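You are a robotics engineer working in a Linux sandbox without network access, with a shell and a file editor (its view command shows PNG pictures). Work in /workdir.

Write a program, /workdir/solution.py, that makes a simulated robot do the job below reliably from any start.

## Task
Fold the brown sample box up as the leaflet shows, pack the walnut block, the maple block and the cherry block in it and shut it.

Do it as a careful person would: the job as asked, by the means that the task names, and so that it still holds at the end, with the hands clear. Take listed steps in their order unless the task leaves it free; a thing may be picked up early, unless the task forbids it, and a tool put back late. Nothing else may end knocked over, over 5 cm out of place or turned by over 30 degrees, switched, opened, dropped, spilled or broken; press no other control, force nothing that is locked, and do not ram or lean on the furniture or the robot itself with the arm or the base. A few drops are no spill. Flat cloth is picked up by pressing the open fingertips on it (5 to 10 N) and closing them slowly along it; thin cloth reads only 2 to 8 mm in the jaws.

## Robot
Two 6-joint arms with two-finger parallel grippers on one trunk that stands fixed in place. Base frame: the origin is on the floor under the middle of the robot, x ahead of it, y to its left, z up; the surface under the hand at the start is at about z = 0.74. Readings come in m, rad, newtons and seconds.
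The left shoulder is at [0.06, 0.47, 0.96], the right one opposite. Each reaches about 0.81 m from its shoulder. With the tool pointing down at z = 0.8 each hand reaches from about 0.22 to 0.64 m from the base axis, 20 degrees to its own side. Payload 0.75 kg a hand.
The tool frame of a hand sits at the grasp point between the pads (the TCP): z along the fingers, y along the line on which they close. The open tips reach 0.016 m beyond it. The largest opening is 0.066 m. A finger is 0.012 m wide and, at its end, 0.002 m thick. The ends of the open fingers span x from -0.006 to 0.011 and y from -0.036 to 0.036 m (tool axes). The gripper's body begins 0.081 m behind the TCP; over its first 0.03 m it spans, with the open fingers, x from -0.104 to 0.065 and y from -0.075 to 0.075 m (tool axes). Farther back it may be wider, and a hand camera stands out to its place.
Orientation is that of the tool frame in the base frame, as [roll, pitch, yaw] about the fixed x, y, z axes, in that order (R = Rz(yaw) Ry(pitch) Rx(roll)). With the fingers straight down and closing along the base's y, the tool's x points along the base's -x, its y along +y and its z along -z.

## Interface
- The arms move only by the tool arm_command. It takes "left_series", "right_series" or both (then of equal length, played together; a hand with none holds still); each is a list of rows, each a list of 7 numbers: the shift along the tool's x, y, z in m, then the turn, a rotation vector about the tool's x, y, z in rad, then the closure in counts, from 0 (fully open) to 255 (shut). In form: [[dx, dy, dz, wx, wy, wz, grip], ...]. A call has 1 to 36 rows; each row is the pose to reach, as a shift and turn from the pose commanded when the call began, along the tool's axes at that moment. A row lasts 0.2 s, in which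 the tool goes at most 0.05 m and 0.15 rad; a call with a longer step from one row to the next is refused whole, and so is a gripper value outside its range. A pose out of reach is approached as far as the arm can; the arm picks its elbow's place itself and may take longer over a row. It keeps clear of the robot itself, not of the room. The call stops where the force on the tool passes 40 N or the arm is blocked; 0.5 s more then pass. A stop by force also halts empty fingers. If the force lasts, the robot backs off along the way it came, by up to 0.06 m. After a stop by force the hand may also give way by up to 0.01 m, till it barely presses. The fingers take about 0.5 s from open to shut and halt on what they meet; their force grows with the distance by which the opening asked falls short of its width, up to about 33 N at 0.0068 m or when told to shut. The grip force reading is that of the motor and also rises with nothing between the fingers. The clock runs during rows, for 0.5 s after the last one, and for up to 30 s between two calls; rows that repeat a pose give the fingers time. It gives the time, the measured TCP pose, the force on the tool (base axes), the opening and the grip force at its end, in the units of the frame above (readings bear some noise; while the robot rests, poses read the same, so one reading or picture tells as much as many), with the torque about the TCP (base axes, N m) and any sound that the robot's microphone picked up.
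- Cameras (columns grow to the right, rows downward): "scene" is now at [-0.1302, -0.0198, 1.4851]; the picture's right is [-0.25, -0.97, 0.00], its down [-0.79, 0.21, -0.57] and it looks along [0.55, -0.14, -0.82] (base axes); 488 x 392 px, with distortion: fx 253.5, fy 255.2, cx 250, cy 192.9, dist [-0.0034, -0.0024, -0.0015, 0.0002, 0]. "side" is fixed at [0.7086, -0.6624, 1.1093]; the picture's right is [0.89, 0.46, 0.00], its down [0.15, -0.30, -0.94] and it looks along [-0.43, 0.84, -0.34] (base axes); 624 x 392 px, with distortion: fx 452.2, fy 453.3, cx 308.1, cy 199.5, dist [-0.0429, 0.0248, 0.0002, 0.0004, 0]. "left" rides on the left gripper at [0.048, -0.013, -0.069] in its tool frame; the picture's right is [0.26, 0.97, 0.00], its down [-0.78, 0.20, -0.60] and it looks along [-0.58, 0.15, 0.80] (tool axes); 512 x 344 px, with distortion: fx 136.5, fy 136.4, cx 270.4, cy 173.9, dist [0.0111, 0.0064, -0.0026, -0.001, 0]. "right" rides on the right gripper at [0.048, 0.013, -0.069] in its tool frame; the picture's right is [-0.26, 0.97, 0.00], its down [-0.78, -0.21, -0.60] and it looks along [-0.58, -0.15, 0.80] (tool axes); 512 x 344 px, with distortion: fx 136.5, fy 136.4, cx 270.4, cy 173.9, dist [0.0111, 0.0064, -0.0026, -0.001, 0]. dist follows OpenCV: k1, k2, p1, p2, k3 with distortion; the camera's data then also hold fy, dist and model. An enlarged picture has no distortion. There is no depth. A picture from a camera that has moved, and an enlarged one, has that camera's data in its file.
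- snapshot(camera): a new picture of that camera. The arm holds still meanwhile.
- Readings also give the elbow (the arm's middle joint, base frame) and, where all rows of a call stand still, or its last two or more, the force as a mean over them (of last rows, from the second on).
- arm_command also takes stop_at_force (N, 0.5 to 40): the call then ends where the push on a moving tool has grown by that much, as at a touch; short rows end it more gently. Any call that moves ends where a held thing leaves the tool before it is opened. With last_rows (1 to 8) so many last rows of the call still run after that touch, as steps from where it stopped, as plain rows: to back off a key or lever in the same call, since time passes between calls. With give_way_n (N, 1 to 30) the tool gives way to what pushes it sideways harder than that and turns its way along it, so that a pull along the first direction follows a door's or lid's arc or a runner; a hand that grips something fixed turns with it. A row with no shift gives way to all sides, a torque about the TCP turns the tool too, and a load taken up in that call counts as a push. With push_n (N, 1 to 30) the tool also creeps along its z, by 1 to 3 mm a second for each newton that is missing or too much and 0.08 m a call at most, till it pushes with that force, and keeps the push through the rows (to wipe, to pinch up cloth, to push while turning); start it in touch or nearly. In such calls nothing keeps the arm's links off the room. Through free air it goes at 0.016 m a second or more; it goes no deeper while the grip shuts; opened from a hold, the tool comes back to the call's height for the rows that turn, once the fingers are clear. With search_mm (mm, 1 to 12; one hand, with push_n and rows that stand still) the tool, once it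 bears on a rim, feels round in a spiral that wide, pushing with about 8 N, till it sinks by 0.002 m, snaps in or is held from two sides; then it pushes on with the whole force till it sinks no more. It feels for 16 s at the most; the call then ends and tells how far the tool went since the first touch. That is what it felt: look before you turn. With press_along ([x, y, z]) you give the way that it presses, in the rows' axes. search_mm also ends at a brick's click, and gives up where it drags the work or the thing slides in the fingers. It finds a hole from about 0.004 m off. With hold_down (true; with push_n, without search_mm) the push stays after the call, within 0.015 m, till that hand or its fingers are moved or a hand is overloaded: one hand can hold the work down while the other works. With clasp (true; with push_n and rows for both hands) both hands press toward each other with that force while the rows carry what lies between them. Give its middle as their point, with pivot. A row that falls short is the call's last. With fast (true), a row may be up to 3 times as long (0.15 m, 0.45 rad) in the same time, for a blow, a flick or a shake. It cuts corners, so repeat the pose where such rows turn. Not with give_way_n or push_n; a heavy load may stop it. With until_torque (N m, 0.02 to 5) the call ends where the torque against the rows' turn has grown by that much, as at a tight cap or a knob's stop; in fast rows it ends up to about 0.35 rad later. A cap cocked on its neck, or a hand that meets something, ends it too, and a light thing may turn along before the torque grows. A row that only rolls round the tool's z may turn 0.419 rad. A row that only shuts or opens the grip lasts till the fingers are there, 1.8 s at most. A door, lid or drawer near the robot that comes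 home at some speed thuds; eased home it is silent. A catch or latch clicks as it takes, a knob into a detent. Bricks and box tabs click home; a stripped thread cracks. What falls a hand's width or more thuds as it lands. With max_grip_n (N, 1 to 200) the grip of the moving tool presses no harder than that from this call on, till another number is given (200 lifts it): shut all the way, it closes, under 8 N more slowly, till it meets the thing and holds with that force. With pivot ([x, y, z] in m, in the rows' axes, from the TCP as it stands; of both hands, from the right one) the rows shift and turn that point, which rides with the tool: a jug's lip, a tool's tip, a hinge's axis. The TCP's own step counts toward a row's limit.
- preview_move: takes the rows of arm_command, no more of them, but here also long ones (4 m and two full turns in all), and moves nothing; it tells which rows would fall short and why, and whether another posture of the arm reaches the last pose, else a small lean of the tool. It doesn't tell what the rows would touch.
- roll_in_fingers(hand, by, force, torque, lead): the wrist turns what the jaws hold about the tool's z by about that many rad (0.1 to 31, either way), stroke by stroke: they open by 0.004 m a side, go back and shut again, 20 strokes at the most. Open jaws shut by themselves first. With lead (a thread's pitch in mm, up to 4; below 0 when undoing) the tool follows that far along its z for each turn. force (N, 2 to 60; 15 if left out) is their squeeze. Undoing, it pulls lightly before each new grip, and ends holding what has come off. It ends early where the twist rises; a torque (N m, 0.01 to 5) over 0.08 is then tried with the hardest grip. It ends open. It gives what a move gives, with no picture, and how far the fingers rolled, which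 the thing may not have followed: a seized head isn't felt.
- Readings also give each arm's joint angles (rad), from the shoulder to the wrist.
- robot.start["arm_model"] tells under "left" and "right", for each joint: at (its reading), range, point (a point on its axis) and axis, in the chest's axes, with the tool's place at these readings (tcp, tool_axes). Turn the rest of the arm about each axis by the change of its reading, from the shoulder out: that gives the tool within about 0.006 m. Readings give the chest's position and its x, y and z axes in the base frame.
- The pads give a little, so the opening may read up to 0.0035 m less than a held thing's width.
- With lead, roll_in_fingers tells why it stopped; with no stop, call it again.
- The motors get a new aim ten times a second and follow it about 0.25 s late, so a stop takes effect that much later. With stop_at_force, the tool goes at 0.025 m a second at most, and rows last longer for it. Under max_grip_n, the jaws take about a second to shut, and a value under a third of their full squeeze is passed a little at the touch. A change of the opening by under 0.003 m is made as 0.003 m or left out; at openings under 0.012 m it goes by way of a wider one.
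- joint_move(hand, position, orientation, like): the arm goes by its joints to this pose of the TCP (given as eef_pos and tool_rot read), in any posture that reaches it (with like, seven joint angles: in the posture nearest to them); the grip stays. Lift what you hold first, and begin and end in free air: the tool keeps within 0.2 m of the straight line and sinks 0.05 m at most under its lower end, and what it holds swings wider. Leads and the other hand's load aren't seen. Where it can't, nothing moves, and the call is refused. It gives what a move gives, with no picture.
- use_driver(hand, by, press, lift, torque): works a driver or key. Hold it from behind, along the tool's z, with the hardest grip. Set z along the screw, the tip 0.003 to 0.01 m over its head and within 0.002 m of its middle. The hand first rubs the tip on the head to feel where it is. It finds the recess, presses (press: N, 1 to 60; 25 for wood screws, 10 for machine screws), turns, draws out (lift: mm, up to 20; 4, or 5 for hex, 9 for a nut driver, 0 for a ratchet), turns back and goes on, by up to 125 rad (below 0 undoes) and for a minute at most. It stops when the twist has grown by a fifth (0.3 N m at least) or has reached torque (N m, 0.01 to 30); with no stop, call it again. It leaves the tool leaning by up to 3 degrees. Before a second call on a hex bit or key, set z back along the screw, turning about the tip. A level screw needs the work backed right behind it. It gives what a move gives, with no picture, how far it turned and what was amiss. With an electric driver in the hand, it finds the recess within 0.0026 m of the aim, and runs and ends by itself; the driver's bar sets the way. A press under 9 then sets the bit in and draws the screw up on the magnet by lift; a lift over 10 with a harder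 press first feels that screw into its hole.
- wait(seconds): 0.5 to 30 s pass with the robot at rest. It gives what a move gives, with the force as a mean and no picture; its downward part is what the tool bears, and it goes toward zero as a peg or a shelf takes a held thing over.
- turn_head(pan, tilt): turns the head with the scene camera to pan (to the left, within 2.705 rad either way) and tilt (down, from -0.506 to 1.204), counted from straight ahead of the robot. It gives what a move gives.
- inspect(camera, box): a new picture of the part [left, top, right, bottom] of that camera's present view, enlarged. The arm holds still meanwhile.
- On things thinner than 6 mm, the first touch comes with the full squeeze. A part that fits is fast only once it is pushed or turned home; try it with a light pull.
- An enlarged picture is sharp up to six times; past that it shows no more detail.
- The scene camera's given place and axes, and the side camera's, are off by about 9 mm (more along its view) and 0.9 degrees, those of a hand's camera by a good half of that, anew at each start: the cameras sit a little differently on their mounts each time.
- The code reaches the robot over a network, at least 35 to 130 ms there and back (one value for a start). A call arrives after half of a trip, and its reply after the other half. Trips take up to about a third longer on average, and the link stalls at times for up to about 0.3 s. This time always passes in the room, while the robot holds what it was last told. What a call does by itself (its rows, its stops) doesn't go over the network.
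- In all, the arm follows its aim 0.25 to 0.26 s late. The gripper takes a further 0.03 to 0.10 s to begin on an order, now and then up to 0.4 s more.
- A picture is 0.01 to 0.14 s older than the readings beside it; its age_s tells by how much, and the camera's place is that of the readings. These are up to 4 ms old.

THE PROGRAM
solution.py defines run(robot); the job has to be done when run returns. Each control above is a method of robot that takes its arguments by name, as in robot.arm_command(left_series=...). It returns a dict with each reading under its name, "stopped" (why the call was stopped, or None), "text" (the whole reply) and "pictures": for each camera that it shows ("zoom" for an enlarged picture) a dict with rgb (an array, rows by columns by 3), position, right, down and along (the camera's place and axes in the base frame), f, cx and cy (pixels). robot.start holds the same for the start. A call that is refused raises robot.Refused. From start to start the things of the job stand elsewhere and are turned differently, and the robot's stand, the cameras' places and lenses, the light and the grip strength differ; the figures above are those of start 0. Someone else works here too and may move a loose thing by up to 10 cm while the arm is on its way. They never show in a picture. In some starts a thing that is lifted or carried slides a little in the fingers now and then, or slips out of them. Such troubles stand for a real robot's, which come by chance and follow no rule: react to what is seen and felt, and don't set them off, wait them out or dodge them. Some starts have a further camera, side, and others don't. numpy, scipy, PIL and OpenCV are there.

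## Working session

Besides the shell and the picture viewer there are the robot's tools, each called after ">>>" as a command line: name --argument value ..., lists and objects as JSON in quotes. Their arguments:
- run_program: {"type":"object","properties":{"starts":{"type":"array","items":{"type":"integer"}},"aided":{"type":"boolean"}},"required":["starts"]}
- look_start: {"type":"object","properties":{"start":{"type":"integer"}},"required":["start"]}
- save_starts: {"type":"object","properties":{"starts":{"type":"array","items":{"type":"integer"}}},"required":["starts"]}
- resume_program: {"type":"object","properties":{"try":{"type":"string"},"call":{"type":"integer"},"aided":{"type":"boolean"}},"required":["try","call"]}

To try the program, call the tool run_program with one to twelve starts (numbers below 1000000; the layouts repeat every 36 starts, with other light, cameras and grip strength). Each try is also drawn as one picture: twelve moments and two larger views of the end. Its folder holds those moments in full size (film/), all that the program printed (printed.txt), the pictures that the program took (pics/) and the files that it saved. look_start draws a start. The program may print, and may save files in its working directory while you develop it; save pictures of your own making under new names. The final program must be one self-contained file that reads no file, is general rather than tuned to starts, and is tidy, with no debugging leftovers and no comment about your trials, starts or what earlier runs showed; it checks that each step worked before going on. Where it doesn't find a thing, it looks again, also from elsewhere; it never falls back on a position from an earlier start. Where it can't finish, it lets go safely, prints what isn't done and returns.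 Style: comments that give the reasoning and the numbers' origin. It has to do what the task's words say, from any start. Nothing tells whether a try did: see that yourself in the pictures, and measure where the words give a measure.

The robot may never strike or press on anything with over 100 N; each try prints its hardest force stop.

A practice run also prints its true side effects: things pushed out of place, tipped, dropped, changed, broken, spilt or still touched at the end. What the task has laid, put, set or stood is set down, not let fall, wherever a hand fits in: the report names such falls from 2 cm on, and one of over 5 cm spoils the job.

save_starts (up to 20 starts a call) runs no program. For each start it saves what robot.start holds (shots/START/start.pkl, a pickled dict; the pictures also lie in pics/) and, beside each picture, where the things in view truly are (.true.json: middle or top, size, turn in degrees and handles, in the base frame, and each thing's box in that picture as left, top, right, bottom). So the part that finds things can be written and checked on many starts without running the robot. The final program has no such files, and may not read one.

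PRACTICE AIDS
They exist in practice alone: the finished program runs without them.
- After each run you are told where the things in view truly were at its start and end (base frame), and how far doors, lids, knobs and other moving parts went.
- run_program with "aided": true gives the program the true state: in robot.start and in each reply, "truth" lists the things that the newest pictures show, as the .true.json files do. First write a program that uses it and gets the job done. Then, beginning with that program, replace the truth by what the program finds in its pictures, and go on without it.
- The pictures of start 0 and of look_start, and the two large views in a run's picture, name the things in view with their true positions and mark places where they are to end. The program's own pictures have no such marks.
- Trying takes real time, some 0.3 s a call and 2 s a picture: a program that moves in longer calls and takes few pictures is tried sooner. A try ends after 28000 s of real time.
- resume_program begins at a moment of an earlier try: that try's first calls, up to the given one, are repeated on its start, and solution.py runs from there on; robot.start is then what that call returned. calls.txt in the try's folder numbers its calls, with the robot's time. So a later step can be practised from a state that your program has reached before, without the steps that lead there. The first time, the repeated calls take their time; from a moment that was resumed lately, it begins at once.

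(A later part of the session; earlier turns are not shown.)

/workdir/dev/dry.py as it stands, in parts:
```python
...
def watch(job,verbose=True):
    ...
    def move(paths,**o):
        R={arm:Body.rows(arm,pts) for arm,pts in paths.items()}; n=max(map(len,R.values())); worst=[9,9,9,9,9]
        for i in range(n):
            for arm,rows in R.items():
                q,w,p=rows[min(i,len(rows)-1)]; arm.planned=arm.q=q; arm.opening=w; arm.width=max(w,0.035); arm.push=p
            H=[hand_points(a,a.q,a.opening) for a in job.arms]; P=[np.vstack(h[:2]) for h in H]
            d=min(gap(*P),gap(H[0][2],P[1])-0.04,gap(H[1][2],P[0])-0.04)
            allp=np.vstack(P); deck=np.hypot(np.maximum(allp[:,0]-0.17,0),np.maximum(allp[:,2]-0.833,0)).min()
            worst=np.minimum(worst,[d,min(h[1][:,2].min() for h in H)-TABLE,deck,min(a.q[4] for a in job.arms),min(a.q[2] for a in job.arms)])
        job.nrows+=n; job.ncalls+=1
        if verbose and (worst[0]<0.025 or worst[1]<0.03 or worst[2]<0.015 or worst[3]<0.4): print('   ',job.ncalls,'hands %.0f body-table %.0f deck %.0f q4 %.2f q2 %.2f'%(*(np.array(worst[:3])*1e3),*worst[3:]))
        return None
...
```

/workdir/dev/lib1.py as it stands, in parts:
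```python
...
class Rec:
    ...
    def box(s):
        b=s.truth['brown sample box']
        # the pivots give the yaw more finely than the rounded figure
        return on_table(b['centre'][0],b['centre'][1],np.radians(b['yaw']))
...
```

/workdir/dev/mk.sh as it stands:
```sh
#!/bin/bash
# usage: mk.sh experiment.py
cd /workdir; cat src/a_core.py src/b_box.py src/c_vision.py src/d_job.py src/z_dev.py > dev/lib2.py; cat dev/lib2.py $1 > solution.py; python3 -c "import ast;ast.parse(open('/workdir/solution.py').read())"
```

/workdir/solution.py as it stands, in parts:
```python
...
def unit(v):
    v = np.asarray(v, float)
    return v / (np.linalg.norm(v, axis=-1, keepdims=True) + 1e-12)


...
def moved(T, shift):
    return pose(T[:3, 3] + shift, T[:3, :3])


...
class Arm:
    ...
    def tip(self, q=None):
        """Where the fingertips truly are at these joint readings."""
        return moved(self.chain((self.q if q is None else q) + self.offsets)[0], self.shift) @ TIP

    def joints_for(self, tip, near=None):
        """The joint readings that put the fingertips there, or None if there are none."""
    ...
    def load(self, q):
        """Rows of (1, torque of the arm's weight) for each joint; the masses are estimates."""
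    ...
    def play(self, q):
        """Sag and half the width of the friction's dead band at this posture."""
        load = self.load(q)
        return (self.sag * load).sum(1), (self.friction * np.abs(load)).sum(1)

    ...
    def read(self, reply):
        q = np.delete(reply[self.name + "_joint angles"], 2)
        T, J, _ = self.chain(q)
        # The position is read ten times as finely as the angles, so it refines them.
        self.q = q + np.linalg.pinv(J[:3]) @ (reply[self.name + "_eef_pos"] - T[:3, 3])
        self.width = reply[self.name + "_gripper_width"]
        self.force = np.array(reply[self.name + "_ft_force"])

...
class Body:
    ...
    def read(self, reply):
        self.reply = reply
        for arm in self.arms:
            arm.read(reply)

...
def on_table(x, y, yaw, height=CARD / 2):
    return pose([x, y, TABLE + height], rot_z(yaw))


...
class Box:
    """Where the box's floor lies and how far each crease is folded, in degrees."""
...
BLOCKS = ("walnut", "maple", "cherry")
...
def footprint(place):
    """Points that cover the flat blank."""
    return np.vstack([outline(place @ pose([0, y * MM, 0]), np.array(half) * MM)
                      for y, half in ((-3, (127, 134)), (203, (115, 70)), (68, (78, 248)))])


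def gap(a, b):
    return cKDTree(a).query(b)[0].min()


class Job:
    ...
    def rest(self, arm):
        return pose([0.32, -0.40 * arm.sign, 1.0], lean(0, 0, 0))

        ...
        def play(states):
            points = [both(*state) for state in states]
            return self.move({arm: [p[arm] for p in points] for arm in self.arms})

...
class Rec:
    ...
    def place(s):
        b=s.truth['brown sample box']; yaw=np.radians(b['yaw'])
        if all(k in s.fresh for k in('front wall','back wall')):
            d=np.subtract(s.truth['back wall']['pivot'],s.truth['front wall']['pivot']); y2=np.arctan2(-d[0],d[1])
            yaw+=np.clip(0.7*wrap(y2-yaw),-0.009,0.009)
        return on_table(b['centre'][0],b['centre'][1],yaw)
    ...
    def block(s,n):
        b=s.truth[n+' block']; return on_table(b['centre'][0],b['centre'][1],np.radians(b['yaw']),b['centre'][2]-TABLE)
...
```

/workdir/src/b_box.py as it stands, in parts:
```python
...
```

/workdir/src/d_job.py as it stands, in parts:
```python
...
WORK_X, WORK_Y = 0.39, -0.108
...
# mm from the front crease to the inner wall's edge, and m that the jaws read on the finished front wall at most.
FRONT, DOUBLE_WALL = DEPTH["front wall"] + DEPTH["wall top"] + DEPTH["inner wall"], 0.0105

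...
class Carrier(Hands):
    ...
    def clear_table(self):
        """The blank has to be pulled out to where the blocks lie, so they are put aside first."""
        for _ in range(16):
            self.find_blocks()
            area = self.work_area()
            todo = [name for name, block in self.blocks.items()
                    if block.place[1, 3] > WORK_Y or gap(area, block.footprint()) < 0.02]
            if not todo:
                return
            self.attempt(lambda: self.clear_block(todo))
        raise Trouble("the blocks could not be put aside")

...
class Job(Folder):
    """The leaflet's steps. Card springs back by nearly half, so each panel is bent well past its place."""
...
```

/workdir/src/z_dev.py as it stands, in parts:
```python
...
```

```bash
        """First bend of the far side: it is pinned, and the rest of the blank is raised by the opposite edge."""
        self.hold(self.right, 97, 30, 15)
        self.push_over(self.left, "near side", 30, 163 + DEPTH["near side"], 0, 45, back=163)
        self.rise(self.right)

    def far_side(self):
        self.until("far side", 7, self.lever_up)
        self.until("far side", 79, lambda: self.sweep("far side", self.right, (-15, 35), -45, 166, 30))

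    def near_side(self):
        self.until("near side", 7, lambda: self.tip_over("near side", (-97, 55), self.right, "far side", -25))
        self.until("near side", 79, lambda: self.sweep("near side", self.right, (22, 35), -45, 160, 30))

    def swing_ear(self, name, arm, peak=163):
        """Push an ear round its upright crease with shut fingers that reach 15 mm under its top edge.
        The other hand holds its side wall, which would else lean in and wedge the ear's foot on the card."""
        wall, holder = PANELS[name][0], self.other(arm)
        # Held at 86 degrees, the wall keeps the ear's end 4 mm higher than an upright one would.
        lean_out = turn(self.box.crease(wall), min(86 - self.box.angles[wall], 0))
        self.pinch(holder, wall, 38 * arm.sign, [lambda tip: lean_out @ tip], 30, 1, 8)
        self.look()
        crease = moved(self.box.crease(name), self.box.panel(wall)[:3, 0] * 0.02)
        start = self.box.angles[name]

        def point(angle, clear, aside):
            R = self.box.place[:3, :3] @ lean(-90 * arm.sign, aside, -90 * arm.sign)
            ear = crease @ pose(R=rot_y(-np.radians(angle)))
            # There the shut fingers are 22 mm wide and 15 mm thick.
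            half = np.abs(ear[:3, 2] @ R[:, :2]) @ [11, 7.5] + 1.5
            tip = pose(apply(ear, np.array([33, 0, -half - clear]) * MM), R) @ pose([0, 0, 0.015])
            return Point(tip, push=2.5 * ear[:3, 2] * (clear == 0), step=0.008)

        there, back = np.linspace(start, peak, 17), np.linspace(peak, set_after(peak), 6)[1:]
        path = self.plan(arm, lambda aside: [point(start, 10, aside)] + [point(a, 0, aside) for a in there]
                         + [point(a, 5, aside) for a in back], 25)
        self.travel({arm: path[0].tip}, 0.0)
        self.move({arm: path[:18]})
        self.robot.wait(seconds=3)
        self.move({arm: path[18:]})
        self.rise(arm)
        self.let_go(holder)
        self.rise(holder)

    def ears(self):
        for end, arm in (("front", self.right), ("back", self.left)):
            for name in (f"near {end} ear", f"far {end} ear"):
                self.until(name, 76, lambda: self.swing_ear(name, arm), -0.04, 0.02)

    def roll_over(self):
        """Push the inner wall over the ears with the inner finger, while the outer one backs the front wall."""
        arm = self.right
        self.hold(self.left, 0, 50)
        self.look()
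        crease, hand = self.stance(arm, "front wall", 45)
        out = crease[:3, 0]

        def point(u, z, width, tilt=0, push=(0, 0, 0), shut=False):
            """A waypoint with the inner finger's end at (u, z) mm from the front wall's crease."""
            c, s = cos_sin(tilt)
            return Point(hand(u + width * c, z - width * s, width, tilt, 0), 0.0 if shut else width * MM, push, step=0.006)

        up, over, down = [], [], []
        for angle in np.linspace(self.box.angles["front wall"] - 6, 90, 12):
            c, s = cos_sin(angle)
            up.append(point(FRONT * c + 3.5, FRONT * s - 18, 40, 20, 3 * (c * UP - s * out)))
        for angle in np.linspace(0, 90, 10)[1:]:
            c, s = cos_sin(angle)
            over.append(point(-32 * s + 3.5 * c, 45 + 32 * c + 1.5 * s, 40, 20, -8 * (c * out + s * UP) - 2 * out))
        # The finger works down the wall's face to near its edge, for the longest lever. The tabs meet the floor at 66 degrees.
        for angle in np.linspace(0, 66, 12)[1:]:
            c, s = cos_sin(angle)
            lever, tilt = min(30 + angle / 4.5, 41), 20 * max(1 - angle / 50, 0)
            inward = 6.8 + lever * c + 1.5 * s
            down.append(point(-inward, 44 - lever * s + 1.5 * c, (inward + 2.5) / cos_sin(tilt)[0], tilt, -(2 + 5 * c) * UP))
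        self.travel({arm: up[0].tip}, 0.04)
        self.move({arm: up + over})
        for _ in range(3):
            self.move({arm: down})
            # Lifting while the jaws shut takes the load off the tabs, which else would jam on the floor.
            self.move({arm: [point(-16, 7, 18, 0, 4 * out, True)] * 2 + [point(-9, 8, 11, 0, 4 * (out + UP), True)] * 4})
            if arm.width > DOUBLE_WALL:
                self.move({arm: [point(-9, 8, 11, 0, 6 * out + lift * UP, True) for lift in (12, 12, -3, -3) * 3]})
            if arm.width < DOUBLE_WALL:
                return self.seat_tabs(point(-8.3, 7, 10, shut=True))
            self.move({arm: [point(-35, 9, 38), point(-37, 25, 40), over[-1]]})
        raise Setback("the inner wall does not go down")

    def seat_tabs(self, squeeze):
        """The tabs are a push fit: the right hand keeps them over their slots, the left presses on the wall's top."""
        self.body.heard = ""
        self.move({self.right: [squeeze] * 6}, max_grip_n=8)
        for y, force in ((-76, 24), (-78, 28), (-74, 30)):
            self.rise(self.left)
            top = pose(self.box.at(-62, y, 47), self.box.place[:3, :3] @ lean(140, 38, 50))
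            self.press({self.left: top}, 10)
            self.move({self.left: [Point(top, push=-force * UP, dwell=3)]})
            self.move({self.right: [squeeze] * 6}, max_grip_n=5)
            if self.body.heard.count("click") >= 2:
                break
        self.move({self.right: [Point(squeeze.tip, 0.03, dwell=2)]}, max_grip_n=200)
        self.rise(*self.arms)

    def front_up(self):
        # This panel is so long that friction on its edge lifts it straight off the table.
        self.until("front wall", 35, lambda: self.sweep("front wall", self.right, (0, 45), 0, 92, depth=FRONT), -0.04)

    def front_roll(self):
        self.until("inner wall", 80, self.roll_over, -0.04, tries=1)

    def wings(self):
        self.until("near wing", 7, lambda: self.tip_over("near wing", (-90, 185), self.right, "far side", 45))
        self.until("far wing", 7, lambda: self.tip_over("far wing", (90, 185), self.right, "near side", 45))
        self.until("near wing", 82, lambda: self.sweep("near wing", self.left, (22, 165), 27, 170, 10))
        self.until("far wing", 82, lambda: self.sweep("far wing", self.left, (-15, 165), 27, 170, 5))

    def flap(self):
        """The flap is left at about 70 degrees: its spring against the inner wall is all that keeps the lid shut."""
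        self.until("flap", 6, lambda: self.tip_over("flap", (0, 294), self.right, "front wall", 0, 36, 0.7), -0.125, 0.02)
        self.until("flap", 60, lambda: self.sweep("flap", self.left, (-40, 176), 42, 128), -0.125, 0.02)

    def hold_front(self):
        self.press({self.right: pose(self.box.at(0, -77, 48), self.box.place[:3, :3] @ lean(-90, 40, 0))}, 18)
        self.look()

    def lift_lid(self, by=62):
        """First bend of the back wall: the flap serves as a handle to raise the lid by."""
        self.hold_front()
        crease, start = self.box.crease("back wall"), self.box.angles["back wall"]
        # The lid's own crease gives by 15 degrees meanwhile, which is lost on the back wall.
        angles = np.r_[np.linspace(start, by, 8)[1:], np.linspace(by, set_after(by - 15), 5)[1:]] - start
        self.pinch(self.left, "flap", 0, [functools.partial(np.matmul, turn(crease, angle)) for angle in angles])
        self.let_go(self.left)
        self.box.angles["back wall"] = set_after(by - 15)
        self.rise(*self.arms)

    def on_lid(self, back, lid, clear=0, short=18):
        """A shut finger on the lid's outside, `short` mm from its end, when the two creases are at these angles."""
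        panel = Box(self.box.place, {"back wall": back, "lid": lid}).panel("lid")
        R = self.box.place[:3, :3] @ lean(90, 50, 90)
        # While the lid is flatter than the finger, its end rides on the finger's side as on a ramp.
        ramp = max(1.5 + short * (panel[:3, 2] @ R[:, 2]) / min(panel[:3, 0] @ R[:, 2], -0.5), 0)
        half = 1.5 + 6 * abs(panel[:3, 2] @ R[:, 0]) + ramp + clear
        return pose(apply(panel, np.array([DEPTH["lid"] - short, 0, -half]) * MM), R)

    def raise_lid(self, clear):
        """Get a finger behind the lid's end and push it up till the back wall stands against the ears."""
        back, lid = self.box.angles["back wall"], self.box.angles["lid"]
        first = self.on_lid(back, lid, clear)
        outside = first @ pose([0, 0, -0.045])
        self.travel({self.left: outside}, 0.0)
        arc = [self.on_lid(back + s * (91 - back), lid + s * (max(lid, 18) - lid)) for s in np.linspace(0, 1, 12)]
        self.move({self.left: [Point(outside, step=0.015), Point(first, step=0.01)] + [Point(tip, step=0.015) for tip in arc]})

    def back_up(self):
        self.hold_front()
        self.raise_lid(9)
        self.robot.wait(seconds=3)
        self.move({self.left: [Point(self.on_lid(a, 0, 5), step=0.015) for a in np.linspace(90, 38, 7)]
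                   + [Point(self.on_lid(38, 0, 5) @ pose([0, 0, -0.045]), step=0.012)]})
        self.box.angles.update({"back wall": set_after(90), "lid": 6})
        self.rise(*self.arms)

    def back_wall(self):
        self.until("back wall", 12, self.lift_lid, 0.015, 0.015)
        self.until("back wall", 33, self.back_up, 0.015, 0.015)

    def astride(self, lid, flap, width=46, lever=25):
        """The right hand astride the lid's end: one fingertip on the lid, the other on the flap's outside."""
        c, s = cos_sin(flap)
        toe = np.array([lever * c + 1.5 * s, 0, lever * s - 1.5 * c])
        slope = np.arcsin((toe[2] + 1.5) / width)
        middle = toe - width / 2 * np.array([np.cos(slope), 0, np.sin(slope)])
        crease = Box(self.box.place, {"back wall": 90, "lid": lid}).crease("flap")
        return pose(apply(crease, middle * MM), self.box.place[:3, :3] @ lean(-90, np.degrees(slope) + lid - 90, 0))

    def tuck(self):
        """The left hand brings the lid down and then backs the box, while the right one guides the flap in."""
        left, right = self.arms
        self.hold_front()
        rear, start = self.box.place[:3, 1], self.box.angles["flap"]
        self.raise_lid(20)
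        self.move({left: [Point(self.on_lid(91, lid, 0, 18 + 1.55 * (lid - 18)), step=0.01)
                          for lid in np.linspace(np.clip(self.box.angles["lid"], 18, 58), 58, 10)]})
        holding, first = right.tip(right.planned), self.astride(68, start - 16)
        over = moved(first, 0.06 * UP)
        self.move({right: [Point(moved(holding, 0.002 * UP), step=0.001), Point(holding @ pose([0, 0, -0.05]), step=0.012),
                           Point(moved(over, -0.06 * rear), 0.046), Point(over), Point(first, step=0.008)]}, max_grip_n=200)
        stop = pose(self.box.at(0, 88, 32), self.box.place[:3, :3] @ lean(90, 35, 90))
        self.move({left: [Point(left.tip(left.planned) @ pose([0, 0, -0.03]), step=0.01), Point(moved(stop, 0.025 * rear + 0.05 * UP)),
                          Point(moved(stop, 0.012 * rear), step=0.012), Point(stop, step=0.004)]})
        # The flap's edge clears the inner wall from 96 degrees on, and is 8 mm inside with the lid at 79.
        states = [*zip(np.linspace(68, 71, 12), np.linspace(start - 16, 110, 12)), *((lid, 110) for lid in np.linspace(71, 80, 8))]
        pushes = [0.13 * max(flap - start, 0) * rear for _, flap in states]
        self.move({right: [Point(self.astride(*state), push=push, step=1) for state, push in zip(states, pushes)],
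                   left: [Point(stop, push=-push, step=1) for push in pushes]})
        self.move({right: [Point(moved(self.astride(80, 92), 0.001 * UP), step=0.002)], left: [Point(moved(stop, 0.008 * rear), step=0.002)]})
        home = pose(self.box.at(0, -63, 48.5), self.box.place[:3, :3] @ lean(-90, 0, 0))
        self.move({right: [Point(moved(home, 0.022 * UP), step=0.005), Point(home, push=-UP, step=0.004, dwell=2)]})
        # The creases lose part of their spring while the lid is kept down.
        self.robot.wait(seconds=30)
        self.move({right: [Point(moved(home, 0.01 * UP), step=0.002)]})
        self.box.angles.update({"back wall": 90, "lid": 90, "flap": 88})
        self.rise(*self.arms)

    def shut(self):
        self.until("lid", 86, self.tuck, 0.015, 0.025, tries=1)
E
python3 - <<'E'
s=open('/workdir/src/a_core.py').read()
s=s.replace("import functools\n","import contextlib\nimport functools\n")
s=s.replace('''class Trouble(Exception):
    """A step has failed and cannot be put right."""
''','''class Setback(Exception):
    """Something unforeseen has happened; the step can be begun again."""


class Trouble(Exception):
    """A step has failed and cannot be put right."""
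''').replace("TABLE = 0.74\n","TABLE = 0.74\nUP = np.array([0, 0, 1.0])\n")
s=s.replace('''class Point:
''','''def rest(arm):
    return pose([0.32, -0.40 * arm.sign, 1.0], lean(0, 0, 0))


class Point:
''')
open('/workdir/src/a_core.py','w').write(s)
s=open('/workdir/src/b_box.py').read()
s=s.replace("DEPTH = {name:",'LID = ("lid", "flap", "far wing", "near wing")\nDEPTH = {name:')
s=s.replace('''def cos_sin(degrees):''','''def cos_sin(degrees):''').replace('''np.array([x, y, height]) * MM - [0, 0, CARD / 2])
''','''np.array([x, y, height]) * MM - [0, 0, CARD / 2])

    def away_from(self, other):
        return max(np.linalg.norm(self.at(0, y) - other.at(0, y)) for y in (-130, 270))
''')
s+='''

def outline(place, half, step=0.01):
    """Points that cover a rectangle on the table."""
    x, y = np.meshgrid(*(np.linspace(-h, h, int(2 * h / step) + 2) for h in half[:2]))
    return apply(place, np.column_stack([x.ravel(), y.ravel(), 0 * x.ravel()]))[:, :2]


def footprint(place):
    """Points that cover the flat blank."""
    return np.vstack([outline(place @ pose([0, y * MM, 0]), np.array(half) * MM)
                      for y, half in ((-3, (127, 134)), (203, (115, 70)), (68, (78, 248)))])


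def gap(a, b):
    return cKDTree(a).query(b)[0].min()


BLOCKS = ("walnut", "maple", "cherry")
LYING, ON_EDGE = np.array([100, 36, 18]) * MM, np.array([100, 18, 36]) * MM
CUBE = np.array(list(itertools.product((-0.5, 0.5), repeat=3)))


class Block:
    """A block's middle and turn, and its length, width and height as it lies."""

    def __init__(self, place, size=LYING):
        self.place, self.size = place, size

    def corners(self):
        return apply(self.place, CUBE * self.size)

    def footprint(self):
        return outline(self.place, self.size / 2)
'''
open('/workdir/src/b_box.py','w').write(s)
s=open('/workdir/src/c_vision.py').read()
s+='''

# Hand poses that look at the blank from many postures: x, y, z, lean's heading, lean, jaws' turn.
CALIBRATION = [(0.32, 0.22, 0.88, 90, 10, 60), (0.38, 0.10, 0.85, 170, 30, 0), (0.36, 0.0, 0.85, 115, 30, 30),
               (0.33, 0.10, 0.86, 120, 15, -40), (0.30, 0.18, 0.86, -30, 15, -70), (0.40, 0.12, 0.85, 60, 30, -70),
               (0.34, 0.02, 0.84, 120, 25, -130), (0.33, 0.16, 0.86, 70, 45, -90)]
'''
open('/workdir/src/c_vision.py','w').write(s)
s=open('/workdir/src/d_job.py').read()
s=s.replace('''                self.set_down({arm: moved(tips[0], self.block_shift(name, arm)[:3, 3] * 0)}, 8)
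''','''                shift = self.block_shift(name, arm)
                tips = [shift @ tip for tip in tips]
                self.set_down({arm: tips[0]}, 8)
''')
open('/workdir/src/d_job.py','w').write(s)
s=open('/workdir/src/z_dev.py').read()
s=s.replace("s.body.fix_aim(arm,s.rest(arm))","s.body.fix_aim(arm,rest(arm))")
s=s.replace("b=s.truth[n+' block']; return on_table(b['centre'][0],b['centre'][1],np.radians(b['yaw']),b['centre'][2]-TABLE)",
 "b=s.truth[n+' block']; return on_table(b['centre'][0],b['centre'][1],np.radians(b['yaw']),b['centre'][2]-TABLE)")
a=s.index("    def look(s):"); b=s.index("    def note(s,what")
s=s[:a]+'''    traced=()
    def look(s,*loose):
        s.robot.why=('look',loose,sys._getframe(1).f_code.co_name)
        s.zoom(s.box.at(0,65) if s.box else [0.32,0.1,TABLE],0.29)
        s.box=Box(s.G@s.robot.place(),s.robot.angles())
        st=s.robot.state()
        if s.verbose and (loose or '=' in st or s.robot.why[2]=='settle'): print('    look',s.robot.base+s.robot.n,*loose,st)
        s.robot.why=None
    def tblock(s,n):
        T=s.G@s.robot.block(n); return Block(T,ON_EDGE if 0.0165<T[2,3]-TABLE<0.023 else LYING)
    def find_blocks(s):
        s.robot.why=('blocks',); s.zoom([0.48,0.0,TABLE],0.6); s.robot.why=None
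        s.blocks={n:s.tblock(n) for n in BLOCKS}; s.box=Box(s.G@s.robot.place(),s.robot.angles())
        print('    blocks',s.robot.base+s.robot.n,[(n[0],*b.place[:3,3].round(3).tolist(),round(np.degrees(yaw_of(b.place)))) for n,b in s.blocks.items()])
    def block_shift(s,name,arm):
        s.robot.why=('hover',name,arm.name); s.hand_view(arm); s.robot.why=None
        d=apart(s.tblock(name).place,s.blocks[name].place)
        if d[0]>0.012 or d[1]>0.2: raise Setback('block moved %s'%(d,))
        return np.eye(4)
    def check_grip(s,name,arm):
        s.robot.why=('held',name,arm.name); s.hand_view(arm); s.robot.why=None
        T=s.tblock(name).place; print('      held',name[0],arm.name[0],'w%.1f'%(arm.width*1e3),((T[:3,3]-arm.tip()[:3,3])*1e3).round(0),s.robot.truth[name+' block'].get('tilt',''))
        Job.check_grip(s,name,arm)
    def move(s,paths,**o):
        Job.move(s,paths,**o); f=sys._getframe(1)
        if f.f_code.co_name in s.traced: s.note('%s:%d'%(f.f_code.co_name,f.f_lineno-f.f_code.co_firstlineno),list(paths)[0])
'''+s[b:]
s=s.replace("import pickle, time, os, traceback, copy","import pickle, time, os, traceback, copy, sys").replace("    import sys; real=sys.stdout","    real=sys.stdout")
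s=s.replace("s.fresh=set(); s.said={}","s.fresh=set(); s.said={}; s.why=None").replace("tag=s.tag,n=s.base+s.n,","tag=s.tag,why=s.why,n=s.base+s.n,")
s=s.replace("isinstance(x,(Box,View))","isinstance(x,(Box,View,Block))")
s=s.replace("box=job.box and (job.box.place.copy(),dict(job.box.angles)))","box=job.box and (job.box.place.copy(),dict(job.box.angles)),blocks={n:(b.place.copy(),b.size) for n,b in job.blocks.items()})")
s+="ALL=['begin','clear_table','far_side','near_side','ears','front_up','front_roll','wings','flap','back_wall','pack','shut']\n"
open('/workdir/src/z_dev.py','w').write(s)
E
cat dev/fake.py
```

```text
# kinematic dry run: checks only that the code runs and the poses are reachable
import sys,pickle,json,glob
exec(open('/workdir/solution.py').read())
class Fake:
    Refused=Exception
    def __init__(s,n):
        s.start=pickle.load(open(f'/workdir/shots/{n}/start.pkl','rb'))
def dry(n,fn):
    f=Fake(n); job=Job(f); body=job.body
    T={}
    for g in glob.glob(f'/workdir/shots/{n}/pics/*.true.json'):
        for t in json.load(open(g))['things']: T[t['name']]=t
    b=T['brown sample box']; job.box=Box(on_table(*b['centre'][:2],np.radians(b['yaw'])))
    job.blocks={k:on_table(*T[k+' block']['centre'][:2],np.radians(T[k+' block']['yaw']),0.009) for k in BLOCKS}
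    my=b['centre'][1]*0.6+0.05
    job.leaflet=(max(0.58,max(outline(p,BLOCK/2)[:,0].max() for p in job.blocks.values())+0.02),my-0.21,my+0.21)
    job.nrows=0
    def move(paths,**o):
        for arm,pts in paths.items():
            rows=Body.rows(arm,pts); arm.planned=arm.q=rows[-1][0]; arm.opening=rows[-1][1]; arm.width=max(arm.opening,0.035); job.nrows+=len(rows)
        return None
    body.move=move; job.look=job.find_blocks=lambda *a,**k:None; job.note=lambda *a,**k:print('   ',a[0],np.round(a[2],1) if len(a)>2 else ''); job.still_there=lambda *a:True
    for a in job.arms: a.planned=a.q=a.joints_for(job.rest(a))
    fn(job)
```

```bash
cd /workdir; python3 - <<'E'
s=open('/workdir/src/d_job.py').read()
s=s.replace("if block.place[1, 3] > WORK_Y or gap(area, block.footprint()) < 0.02]","if block.place[1, 3] > -0.3 or gap(area, block.footprint()) < 0.02]")
open('/workdir/src/d_job.py','w').write(s)
E
cat > dev/fake.py <<'E'
# kinematic dry run: checks only that the code runs and the poses are reachable
import sys,pickle,json,glob
exec(open('/workdir/solution.py').read())
class Fake:
    Refused=Exception
    def __init__(s,n):
        s.start=pickle.load(open(f'/workdir/shots/{n}/start.pkl','rb'))
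    def wait(s,**k): pass
NEXT={'far side':(10,86),'near side':(11,85),'front wall':(38,),'inner wall':(90,),'near wing':(11,90),'far wing':(11,90),'flap':(8,68),'back wall':(16,43),'lid':(90,)}
class Dry(Job):
    def look(s,*loose):
        for n in loose:
            a=s.box.angles; was=s.was.get(n,0); a[n]=s.was[n]=next((x for x in NEXT.get(n,(84,)) if x>was+1),was)
            if n=='inner wall': a['front wall']=a['wall top']=90
    def find_blocks(s): pass
    def block_shift(s,name,arm): return np.eye(4)
    def check_grip(s,name,arm): pass
    def pull(s,name):
        print('  pull',name); Job.pull(s,name); b=s.blocks[name]; arm=min(s.arms,key=lambda a:np.linalg.norm(a.shoulder-b.place[:3,3]))
        b.place=moved(b.place,0.05*unit((arm.shoulder-b.place[:3,3])*[1,1,0]))
    def put(s,name,arm,tip):
        print('  put',name,arm.name,tip[:3,3].round(3),'lean %.0f'%np.degrees(np.arccos(-tip[2,2]))); Job.put(s,name,arm,tip)
def dry(n,fn):
    f=Fake(n); job=Dry(f); body=job.body; job.was={}
    T={}
    for g in glob.glob(f'/workdir/shots/{n}/pics/*.true.json'):
        for t in json.load(open(g))['things']: T[t['name']]=t
    b=T['brown sample box']; job.box=Box(on_table(*b['centre'][:2],np.radians(b['yaw'])))
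    job.blocks={k:Block(on_table(*T[k+' block']['centre'][:2],np.radians(T[k+' block']['yaw']),0.009)) for k in BLOCKS}
    my=b['centre'][1]*0.6+0.05
    job.leaflet=(max(0.58,max(p.footprint()[:,0].max() for p in job.blocks.values())+0.02),my-0.21,my+0.21)
    job.nrows=0
    for a in job.arms: a.planned=a.q=a.joints_for(rest(a))
    fn(job)
E
sed -i 's/arm.width=max(w,0.035)/arm.width=max(w,0.002)/' dev/dry.py
cat > dev/t_all.py <<'E'
exec(open('/workdir/dev/dry.py').read())
def g(job):
    watch(job)
    for st in steps: print(st); getattr(job,st)()
    print(job.nrows,job.ncalls)
steps=ALL[1:] if len(sys.argv)<3 else sys.argv[2].split(',')
for n in sys.argv[1].split(','):
    print('== start',n); dry(int(n),g)
E
cat > dev/x1.py <<'E'
def run(robot):
    play(robot,ALL,quiet=True)
E
dev/mk.sh dev/x1.py; time python3 dev/t_all.py 1 2>&1 | tail -50
```

```text
    13 hands 626 body-table 66 deck 127 q4 0.36 q2 2.01
    14 hands 632 body-table 66 deck 127 q4 0.36 q2 2.01
    15 hands 619 body-table 67 deck 127 q4 0.37 q2 2.01
  put walnut left [0.5   0.    0.749] lean 20
  put walnut right [ 0.52  -0.43   0.749] lean 20
    29 hands 714 body-table 53 deck 221 q4 0.32 q2 1.94
    30 hands 720 body-table 53 deck 221 q4 0.32 q2 1.94
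    31 hands 710 body-table 54 deck 221 q4 0.32 q2 1.93
far_side
    54 hands 24 body-table 52 deck 125 q4 0.65 q2 1.03
    55 hands 24 body-table 52 deck 125 q4 0.65 q2 1.16
near_side
    65 hands 21 body-table 64 deck 43 q4 0.54 q2 1.16
ears
    88 hands 342 body-table 70 deck 50 q4 0.34 q2 1.73
    89 hands 370 body-table 70 deck 50 q4 0.34 q2 1.74
    90 hands 370 body-table 70 deck 50 q4 0.34 q2 1.74
    91 hands 107 body-table 70 deck 50 q4 0.34 q2 1.74
    92 hands 26 body-table 70 deck 39 q4 0.34 q2 1.74
    93 hands 31 body-table 70 deck 50 q4 0.34 q2 1.74
    94 hands 73 body-table 70 deck 50 q4 0.34 q2 1.74
    95 hands 94 body-table 70 deck 50 q4 0.34 q2 1.74
    96 hands 91 body-table 101 deck 57 q4 0.37 q2 1.80
    110 hands 412 body-table 70 deck 50 q4 0.29 q2 2.01
    111 hands 439 body-table 70 deck 50 q4 0.29 q2 2.01
    112 hands 439 body-table 70 deck 50 q4 0.29 q2 2.01
    113 hands 107 body-table 70 deck 50 q4 0.29 q2 1.94
    114 hands 26 body-table 70 deck 39 q4 0.29 q2 1.63
    115 hands 31 body-table 70 deck 50 q4 0.29 q2 1.63
    116 hands 73 body-table 70 deck 50 q4 0.29 q2 1.74
    117 hands 95 body-table 70 deck 50 q4 0.29 q2 1.74
    118 hands 91 body-table 101 deck 57 q4 0.34 q2 1.74
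front_up
front_roll
    146 hands 19 body-table 52 deck 140 q4 0.57 q2 1.25
    147 hands 24 body-table 52 deck 140 q4 0.57 q2 1.28
    150 hands 11 body-table 80 deck 65 q4 0.65 q2 1.21
wings
    197 hands 24 body-table 52 deck 43 q4 0.64 q2 1.09
    198 hands 24 body-table 52 deck 75 q4 0.70 q2 1.09
flap
back_wall
    253 hands 115 body-table 19 deck 140 q4 0.58 q2 1.77
pack
  put walnut right [0.433 0.017 0.751] lean 10
  put maple right [0.347 0.017 0.75 ] lean 0
  put cherry right [0.39  0.017 0.75 ] lean 0
shut
    289 hands 24 body-table 72 deck 146 q4 0.58 q2 1.07
3026 296
real	0m18.086s
user	0m17.423s
sys	0m0.194s
```

```bash
cd /workdir; time python3 dev/t_all.py 0,2,3,4,5,6,7,8,9,10,11 clear_table 2>&1 | grep -v clear_table | paste -sd' ' | sed 's/== start/\n/g; s/  */ /g' | cut -c1-420
```

```text
 0 put cherry right [ 0.52 -0.35 0.747] lean 0 put maple right [ 0.38 -0.35 0.747] lean 0 put walnut left [0.38 0. 0.75] lean 0 put walnut right [ 0.52 -0.43 0.747] lean 0 262 32 
 2 put walnut left [0.38 0. 0.75] lean 0 put walnut right [ 0.52 -0.35 0.747] lean 0 put cherry left [ 0.44 -0.06 0.75] lean 25 put cherry right [ 0.38 -0.35 0.747] lean 0 pull maple put maple left [ 0.44 -0.06 0.749] lean 20 put maple right [ 0.52 -0.43 0.747] lean 0 459 53 
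 3 put cherry right [ 0.52 -0.35 0.747] lean 0 put walnut left [ 0.48 -0.03 0.75] lean 25 put walnut right [ 0.38 -0.35 0.748] lean 5 put maple left [0.48 0. 0.749] lean 15 put maple right [ 0.52 -0.43 0.749] lean 15 338 40 
 4 put cherry right [ 0.52 -0.35 0.747] lean 0 put walnut left [0.38 0. 0.75] lean 0 put walnut right [ 0.38 -0.35 0.747] lean 0 put maple left [ 0.44 -0.06 0.749] lean 20 put maple right [ 0.52 -0.43 0.747] lean 0 382 40 
 5 put walnut left [0.38 0. 0.75] lean 0 put walnut right [ 0.52 -0.35 0.747] lean 0 put maple left [0.38 0. 0.752] lean 20 put maple right [ 0.38 -0.35 0.747] lean 0 pull cherry put cherry right [ 0.52 -0.43 0.749] lean 15 404 45 
 6 put cherry right [ 0.52 -0.35 0.748] lean 10 put walnut left [0.38 0. 0.75] lean 0 put walnut right [ 0.38 -0.35 0.747] lean 0 put maple left [ 0.48 -0.03 0.75] lean 25 put maple right [ 0.52 -0.43 0.748] lean 5 352 40 
 7 4 hands 348 body-table 57 deck 221 q4 0.34 q2 0.64 put cherry right [ 0.52 -0.35 0.75] lean 25 5 hands 640 body-table 46 deck 221 q4 0.27 q2 1.94 6 hands 648 body-table 46 deck 221 q4 0.27 q2 1.94 7 hands 635 body-table 47 deck 221 q4 0.27 q2 1.94 9 hands 605 body-table 109 deck 215 q4 0.31 q2 2.01 10 hands 609 body-table 39 deck 196 q4 0.18 q2 2.01 11 hands 627 body-table 39 deck 196 q4 0.18 q2 2.01 12 hands 366 
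',n); dry(int(n),g) ~~~^^^^^^^^^^ File "<string>", line 34, in dry File "/workdir/dev/t_all.py", line 4, in g for st in steps: print(st); getattr(job,st)() ~~~~~~~~~~~~~~~^^ File "<string>", line 694, in attempt File "<string>", line 846, in <lambda> File "<string>", line 835, in clear_block File "<string>", line 19, in pull File "<string>", line 796, in pull File "<string>", line 636, in move File "<string>", line 2
real	0m24.787s
user	0m24.547s
sys	0m0.094s
```

```bash
cd /workdir && ls -la . src dev && wc -l src/*.py dev/*.py
```

```text
.:
total 2516
drwxr-xr-x  8 agent agent    4096 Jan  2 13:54 .
drwxr-xr-x 22 root  root     4096 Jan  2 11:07 ..
drwxr-xr-x  2 agent agent    4096 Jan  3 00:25 dev
-rw-r--r--  1 agent agent 1438153 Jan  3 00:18 m.png
-rw-r--r--  1 agent agent 1022030 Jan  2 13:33 m2.png
drwxr-xr-x  2 agent agent    4096 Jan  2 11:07 pics
drwxr-xr-x 52 agent agent    4096 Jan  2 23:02 runs
drwxr-xr-x 14 agent agent    4096 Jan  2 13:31 shots
-rw-r--r--  1 agent agent   73380 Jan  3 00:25 solution.py
drwxr-xr-x  2 agent agent    4096 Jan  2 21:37 src
drwxr-xr-x  3 agent agent    4096 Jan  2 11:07 start0

dev:
total 304
drwxr-xr-x 2 agent agent  4096 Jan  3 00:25 .
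drwxr-xr-x 8 agent agent  4096 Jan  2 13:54 ..
-rw-r--r-- 1 agent agent  3360 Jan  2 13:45 an1.py
-rw-r--r-- 1 agent agent  1577 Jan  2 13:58 an2.py
-rw-r--r-- 1 agent agent   641 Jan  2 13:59 an3.py
-rw-r--r-- 1 agent agent   581 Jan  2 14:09 an4.py
-rw-r--r-- 1 agent agent   774 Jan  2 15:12 an5.py
-rw-r--r-- 1 agent agent  5444 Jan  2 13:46 b0.py
-rw-r--r-- 1 agent agent  3263 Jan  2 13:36 base0.py
-rw-r--r-- 1 agent agent  1867 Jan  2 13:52 cal_exp.py
-rw-r--r-- 1 agent agent 34378 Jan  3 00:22 d_job_042.py
-rw-r--r-- 1 agent agent  2047 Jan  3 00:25 dry.py
-rw-r--r-- 1 agent agent  1755 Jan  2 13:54 e1.py
-rw-r--r-- 1 agent agent   711 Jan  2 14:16 e2.py
-rw-r--r-- 1 agent agent  1305 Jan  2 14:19 e3.py
-rw-r--r-- 1 agent agent   439 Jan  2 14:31 e4.py
-rw-r--r-- 1 agent agent   867 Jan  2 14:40 e5.py
-rw-r--r-- 1 agent agent  1987 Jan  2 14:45 e6.py
-rw-r--r-- 1 agent agent  1739 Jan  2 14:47 e7.py
-rw-r--r-- 1 agent agent  1852 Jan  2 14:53 e8.py
-rw-r--r-- 1 agent agent   865 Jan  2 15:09 e9.py
-rw-r--r-- 1 agent agent  4341 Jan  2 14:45 exp_base.py
-rw-r--r-- 1 agent agent  1864 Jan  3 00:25 fake.py
-rw-r--r-- 1 agent agent  3447 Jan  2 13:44 flat0.py
-rw-r--r-- 1 agent agent  2181 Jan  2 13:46 kin0.py
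-rw-r--r-- 1 agent agent  1856 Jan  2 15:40 lg.py
-rw-r--r-- 1 agent agent 36561 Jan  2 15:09 lib1.py
-rw-r--r-- 1 agent agent 73333 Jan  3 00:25 lib2.py
-rwxr-xr-x 1 agent agent   247 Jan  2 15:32 mk.sh
-rw-r--r-- 1 agent agent   631 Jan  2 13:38 mont.py
-rwxr-xr-x 1 agent agent   212 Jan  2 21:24 o.sh
-rw-r--r-- 1 agent agent  8042 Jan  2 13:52 old_vision0.py
-rw-r--r-- 1 agent agent  7022 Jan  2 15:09 prim.py
-rw-r--r-- 1 agent agent  1080 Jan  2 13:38 rect.py
-rw-r--r-- 1 agent agent  2794 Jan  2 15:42 s2.py
-rw-r--r-- 1 agent agent   283 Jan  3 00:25 t_all.py
-rw-r--r-- 1 agent agent    47 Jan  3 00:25 x1.py
-rw-r--r-- 1 agent agent    69 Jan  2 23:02 x2.py
-rw-r--r-- 1 agent agent  2579 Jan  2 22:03 x3.py

src:
total 92
drwxr-xr-x 2 agent agent  4096 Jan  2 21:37 .
drwxr-xr-x 8 agent agent  4096 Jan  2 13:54 ..
-rw-r--r-- 1 agent agent 13684 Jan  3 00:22 a_core.py
-rw-r--r-- 1 agent agent  5660 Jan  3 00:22 b_box.py
-rw-r--r-- 1 agent agent  8343 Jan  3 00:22 c_vision.py
-rw-r--r-- 1 agent agent 36167 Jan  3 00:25 d_job.py
-rw-r--r-- 1 agent agent  9479 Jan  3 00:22 z_dev.py
   319 src/a_core.py
   132 src/b_box.py
   160 src/c_vision.py
   657 src/d_job.py
   149 src/z_dev.py
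    58 dev/an1.py
    34 dev/an2.py
    15 dev/an3.py
    15 dev/an4.py
    13 dev/an5.py
   105 dev/b0.py
    66 dev/base0.py
    29 dev/cal_exp.py
   641 dev/d_job_042.py
    32 dev/dry.py
    27 dev/e1.py
    13 dev/e2.py
    21 dev/e3.py
    10 dev/e4.py
    14 dev/e5.py
    28 dev/e6.py
    27 dev/e7.py
    29 dev/e8.py
    15 dev/e9.py
    73 dev/exp_base.py
    34 dev/fake.py
    60 dev/flat0.py
    39 dev/kin0.py
    28 dev/lg.py
   710 dev/lib1.py
  1417 dev/lib2.py
    11 dev/mont.py
   159 dev/old_vision0.py
   108 dev/prim.py
    22 dev/rect.py
    47 dev/s2.py
     8 dev/t_all.py
     2 dev/x1.py
     2 dev/x2.py
    48 dev/x3.py
  5377 total
```

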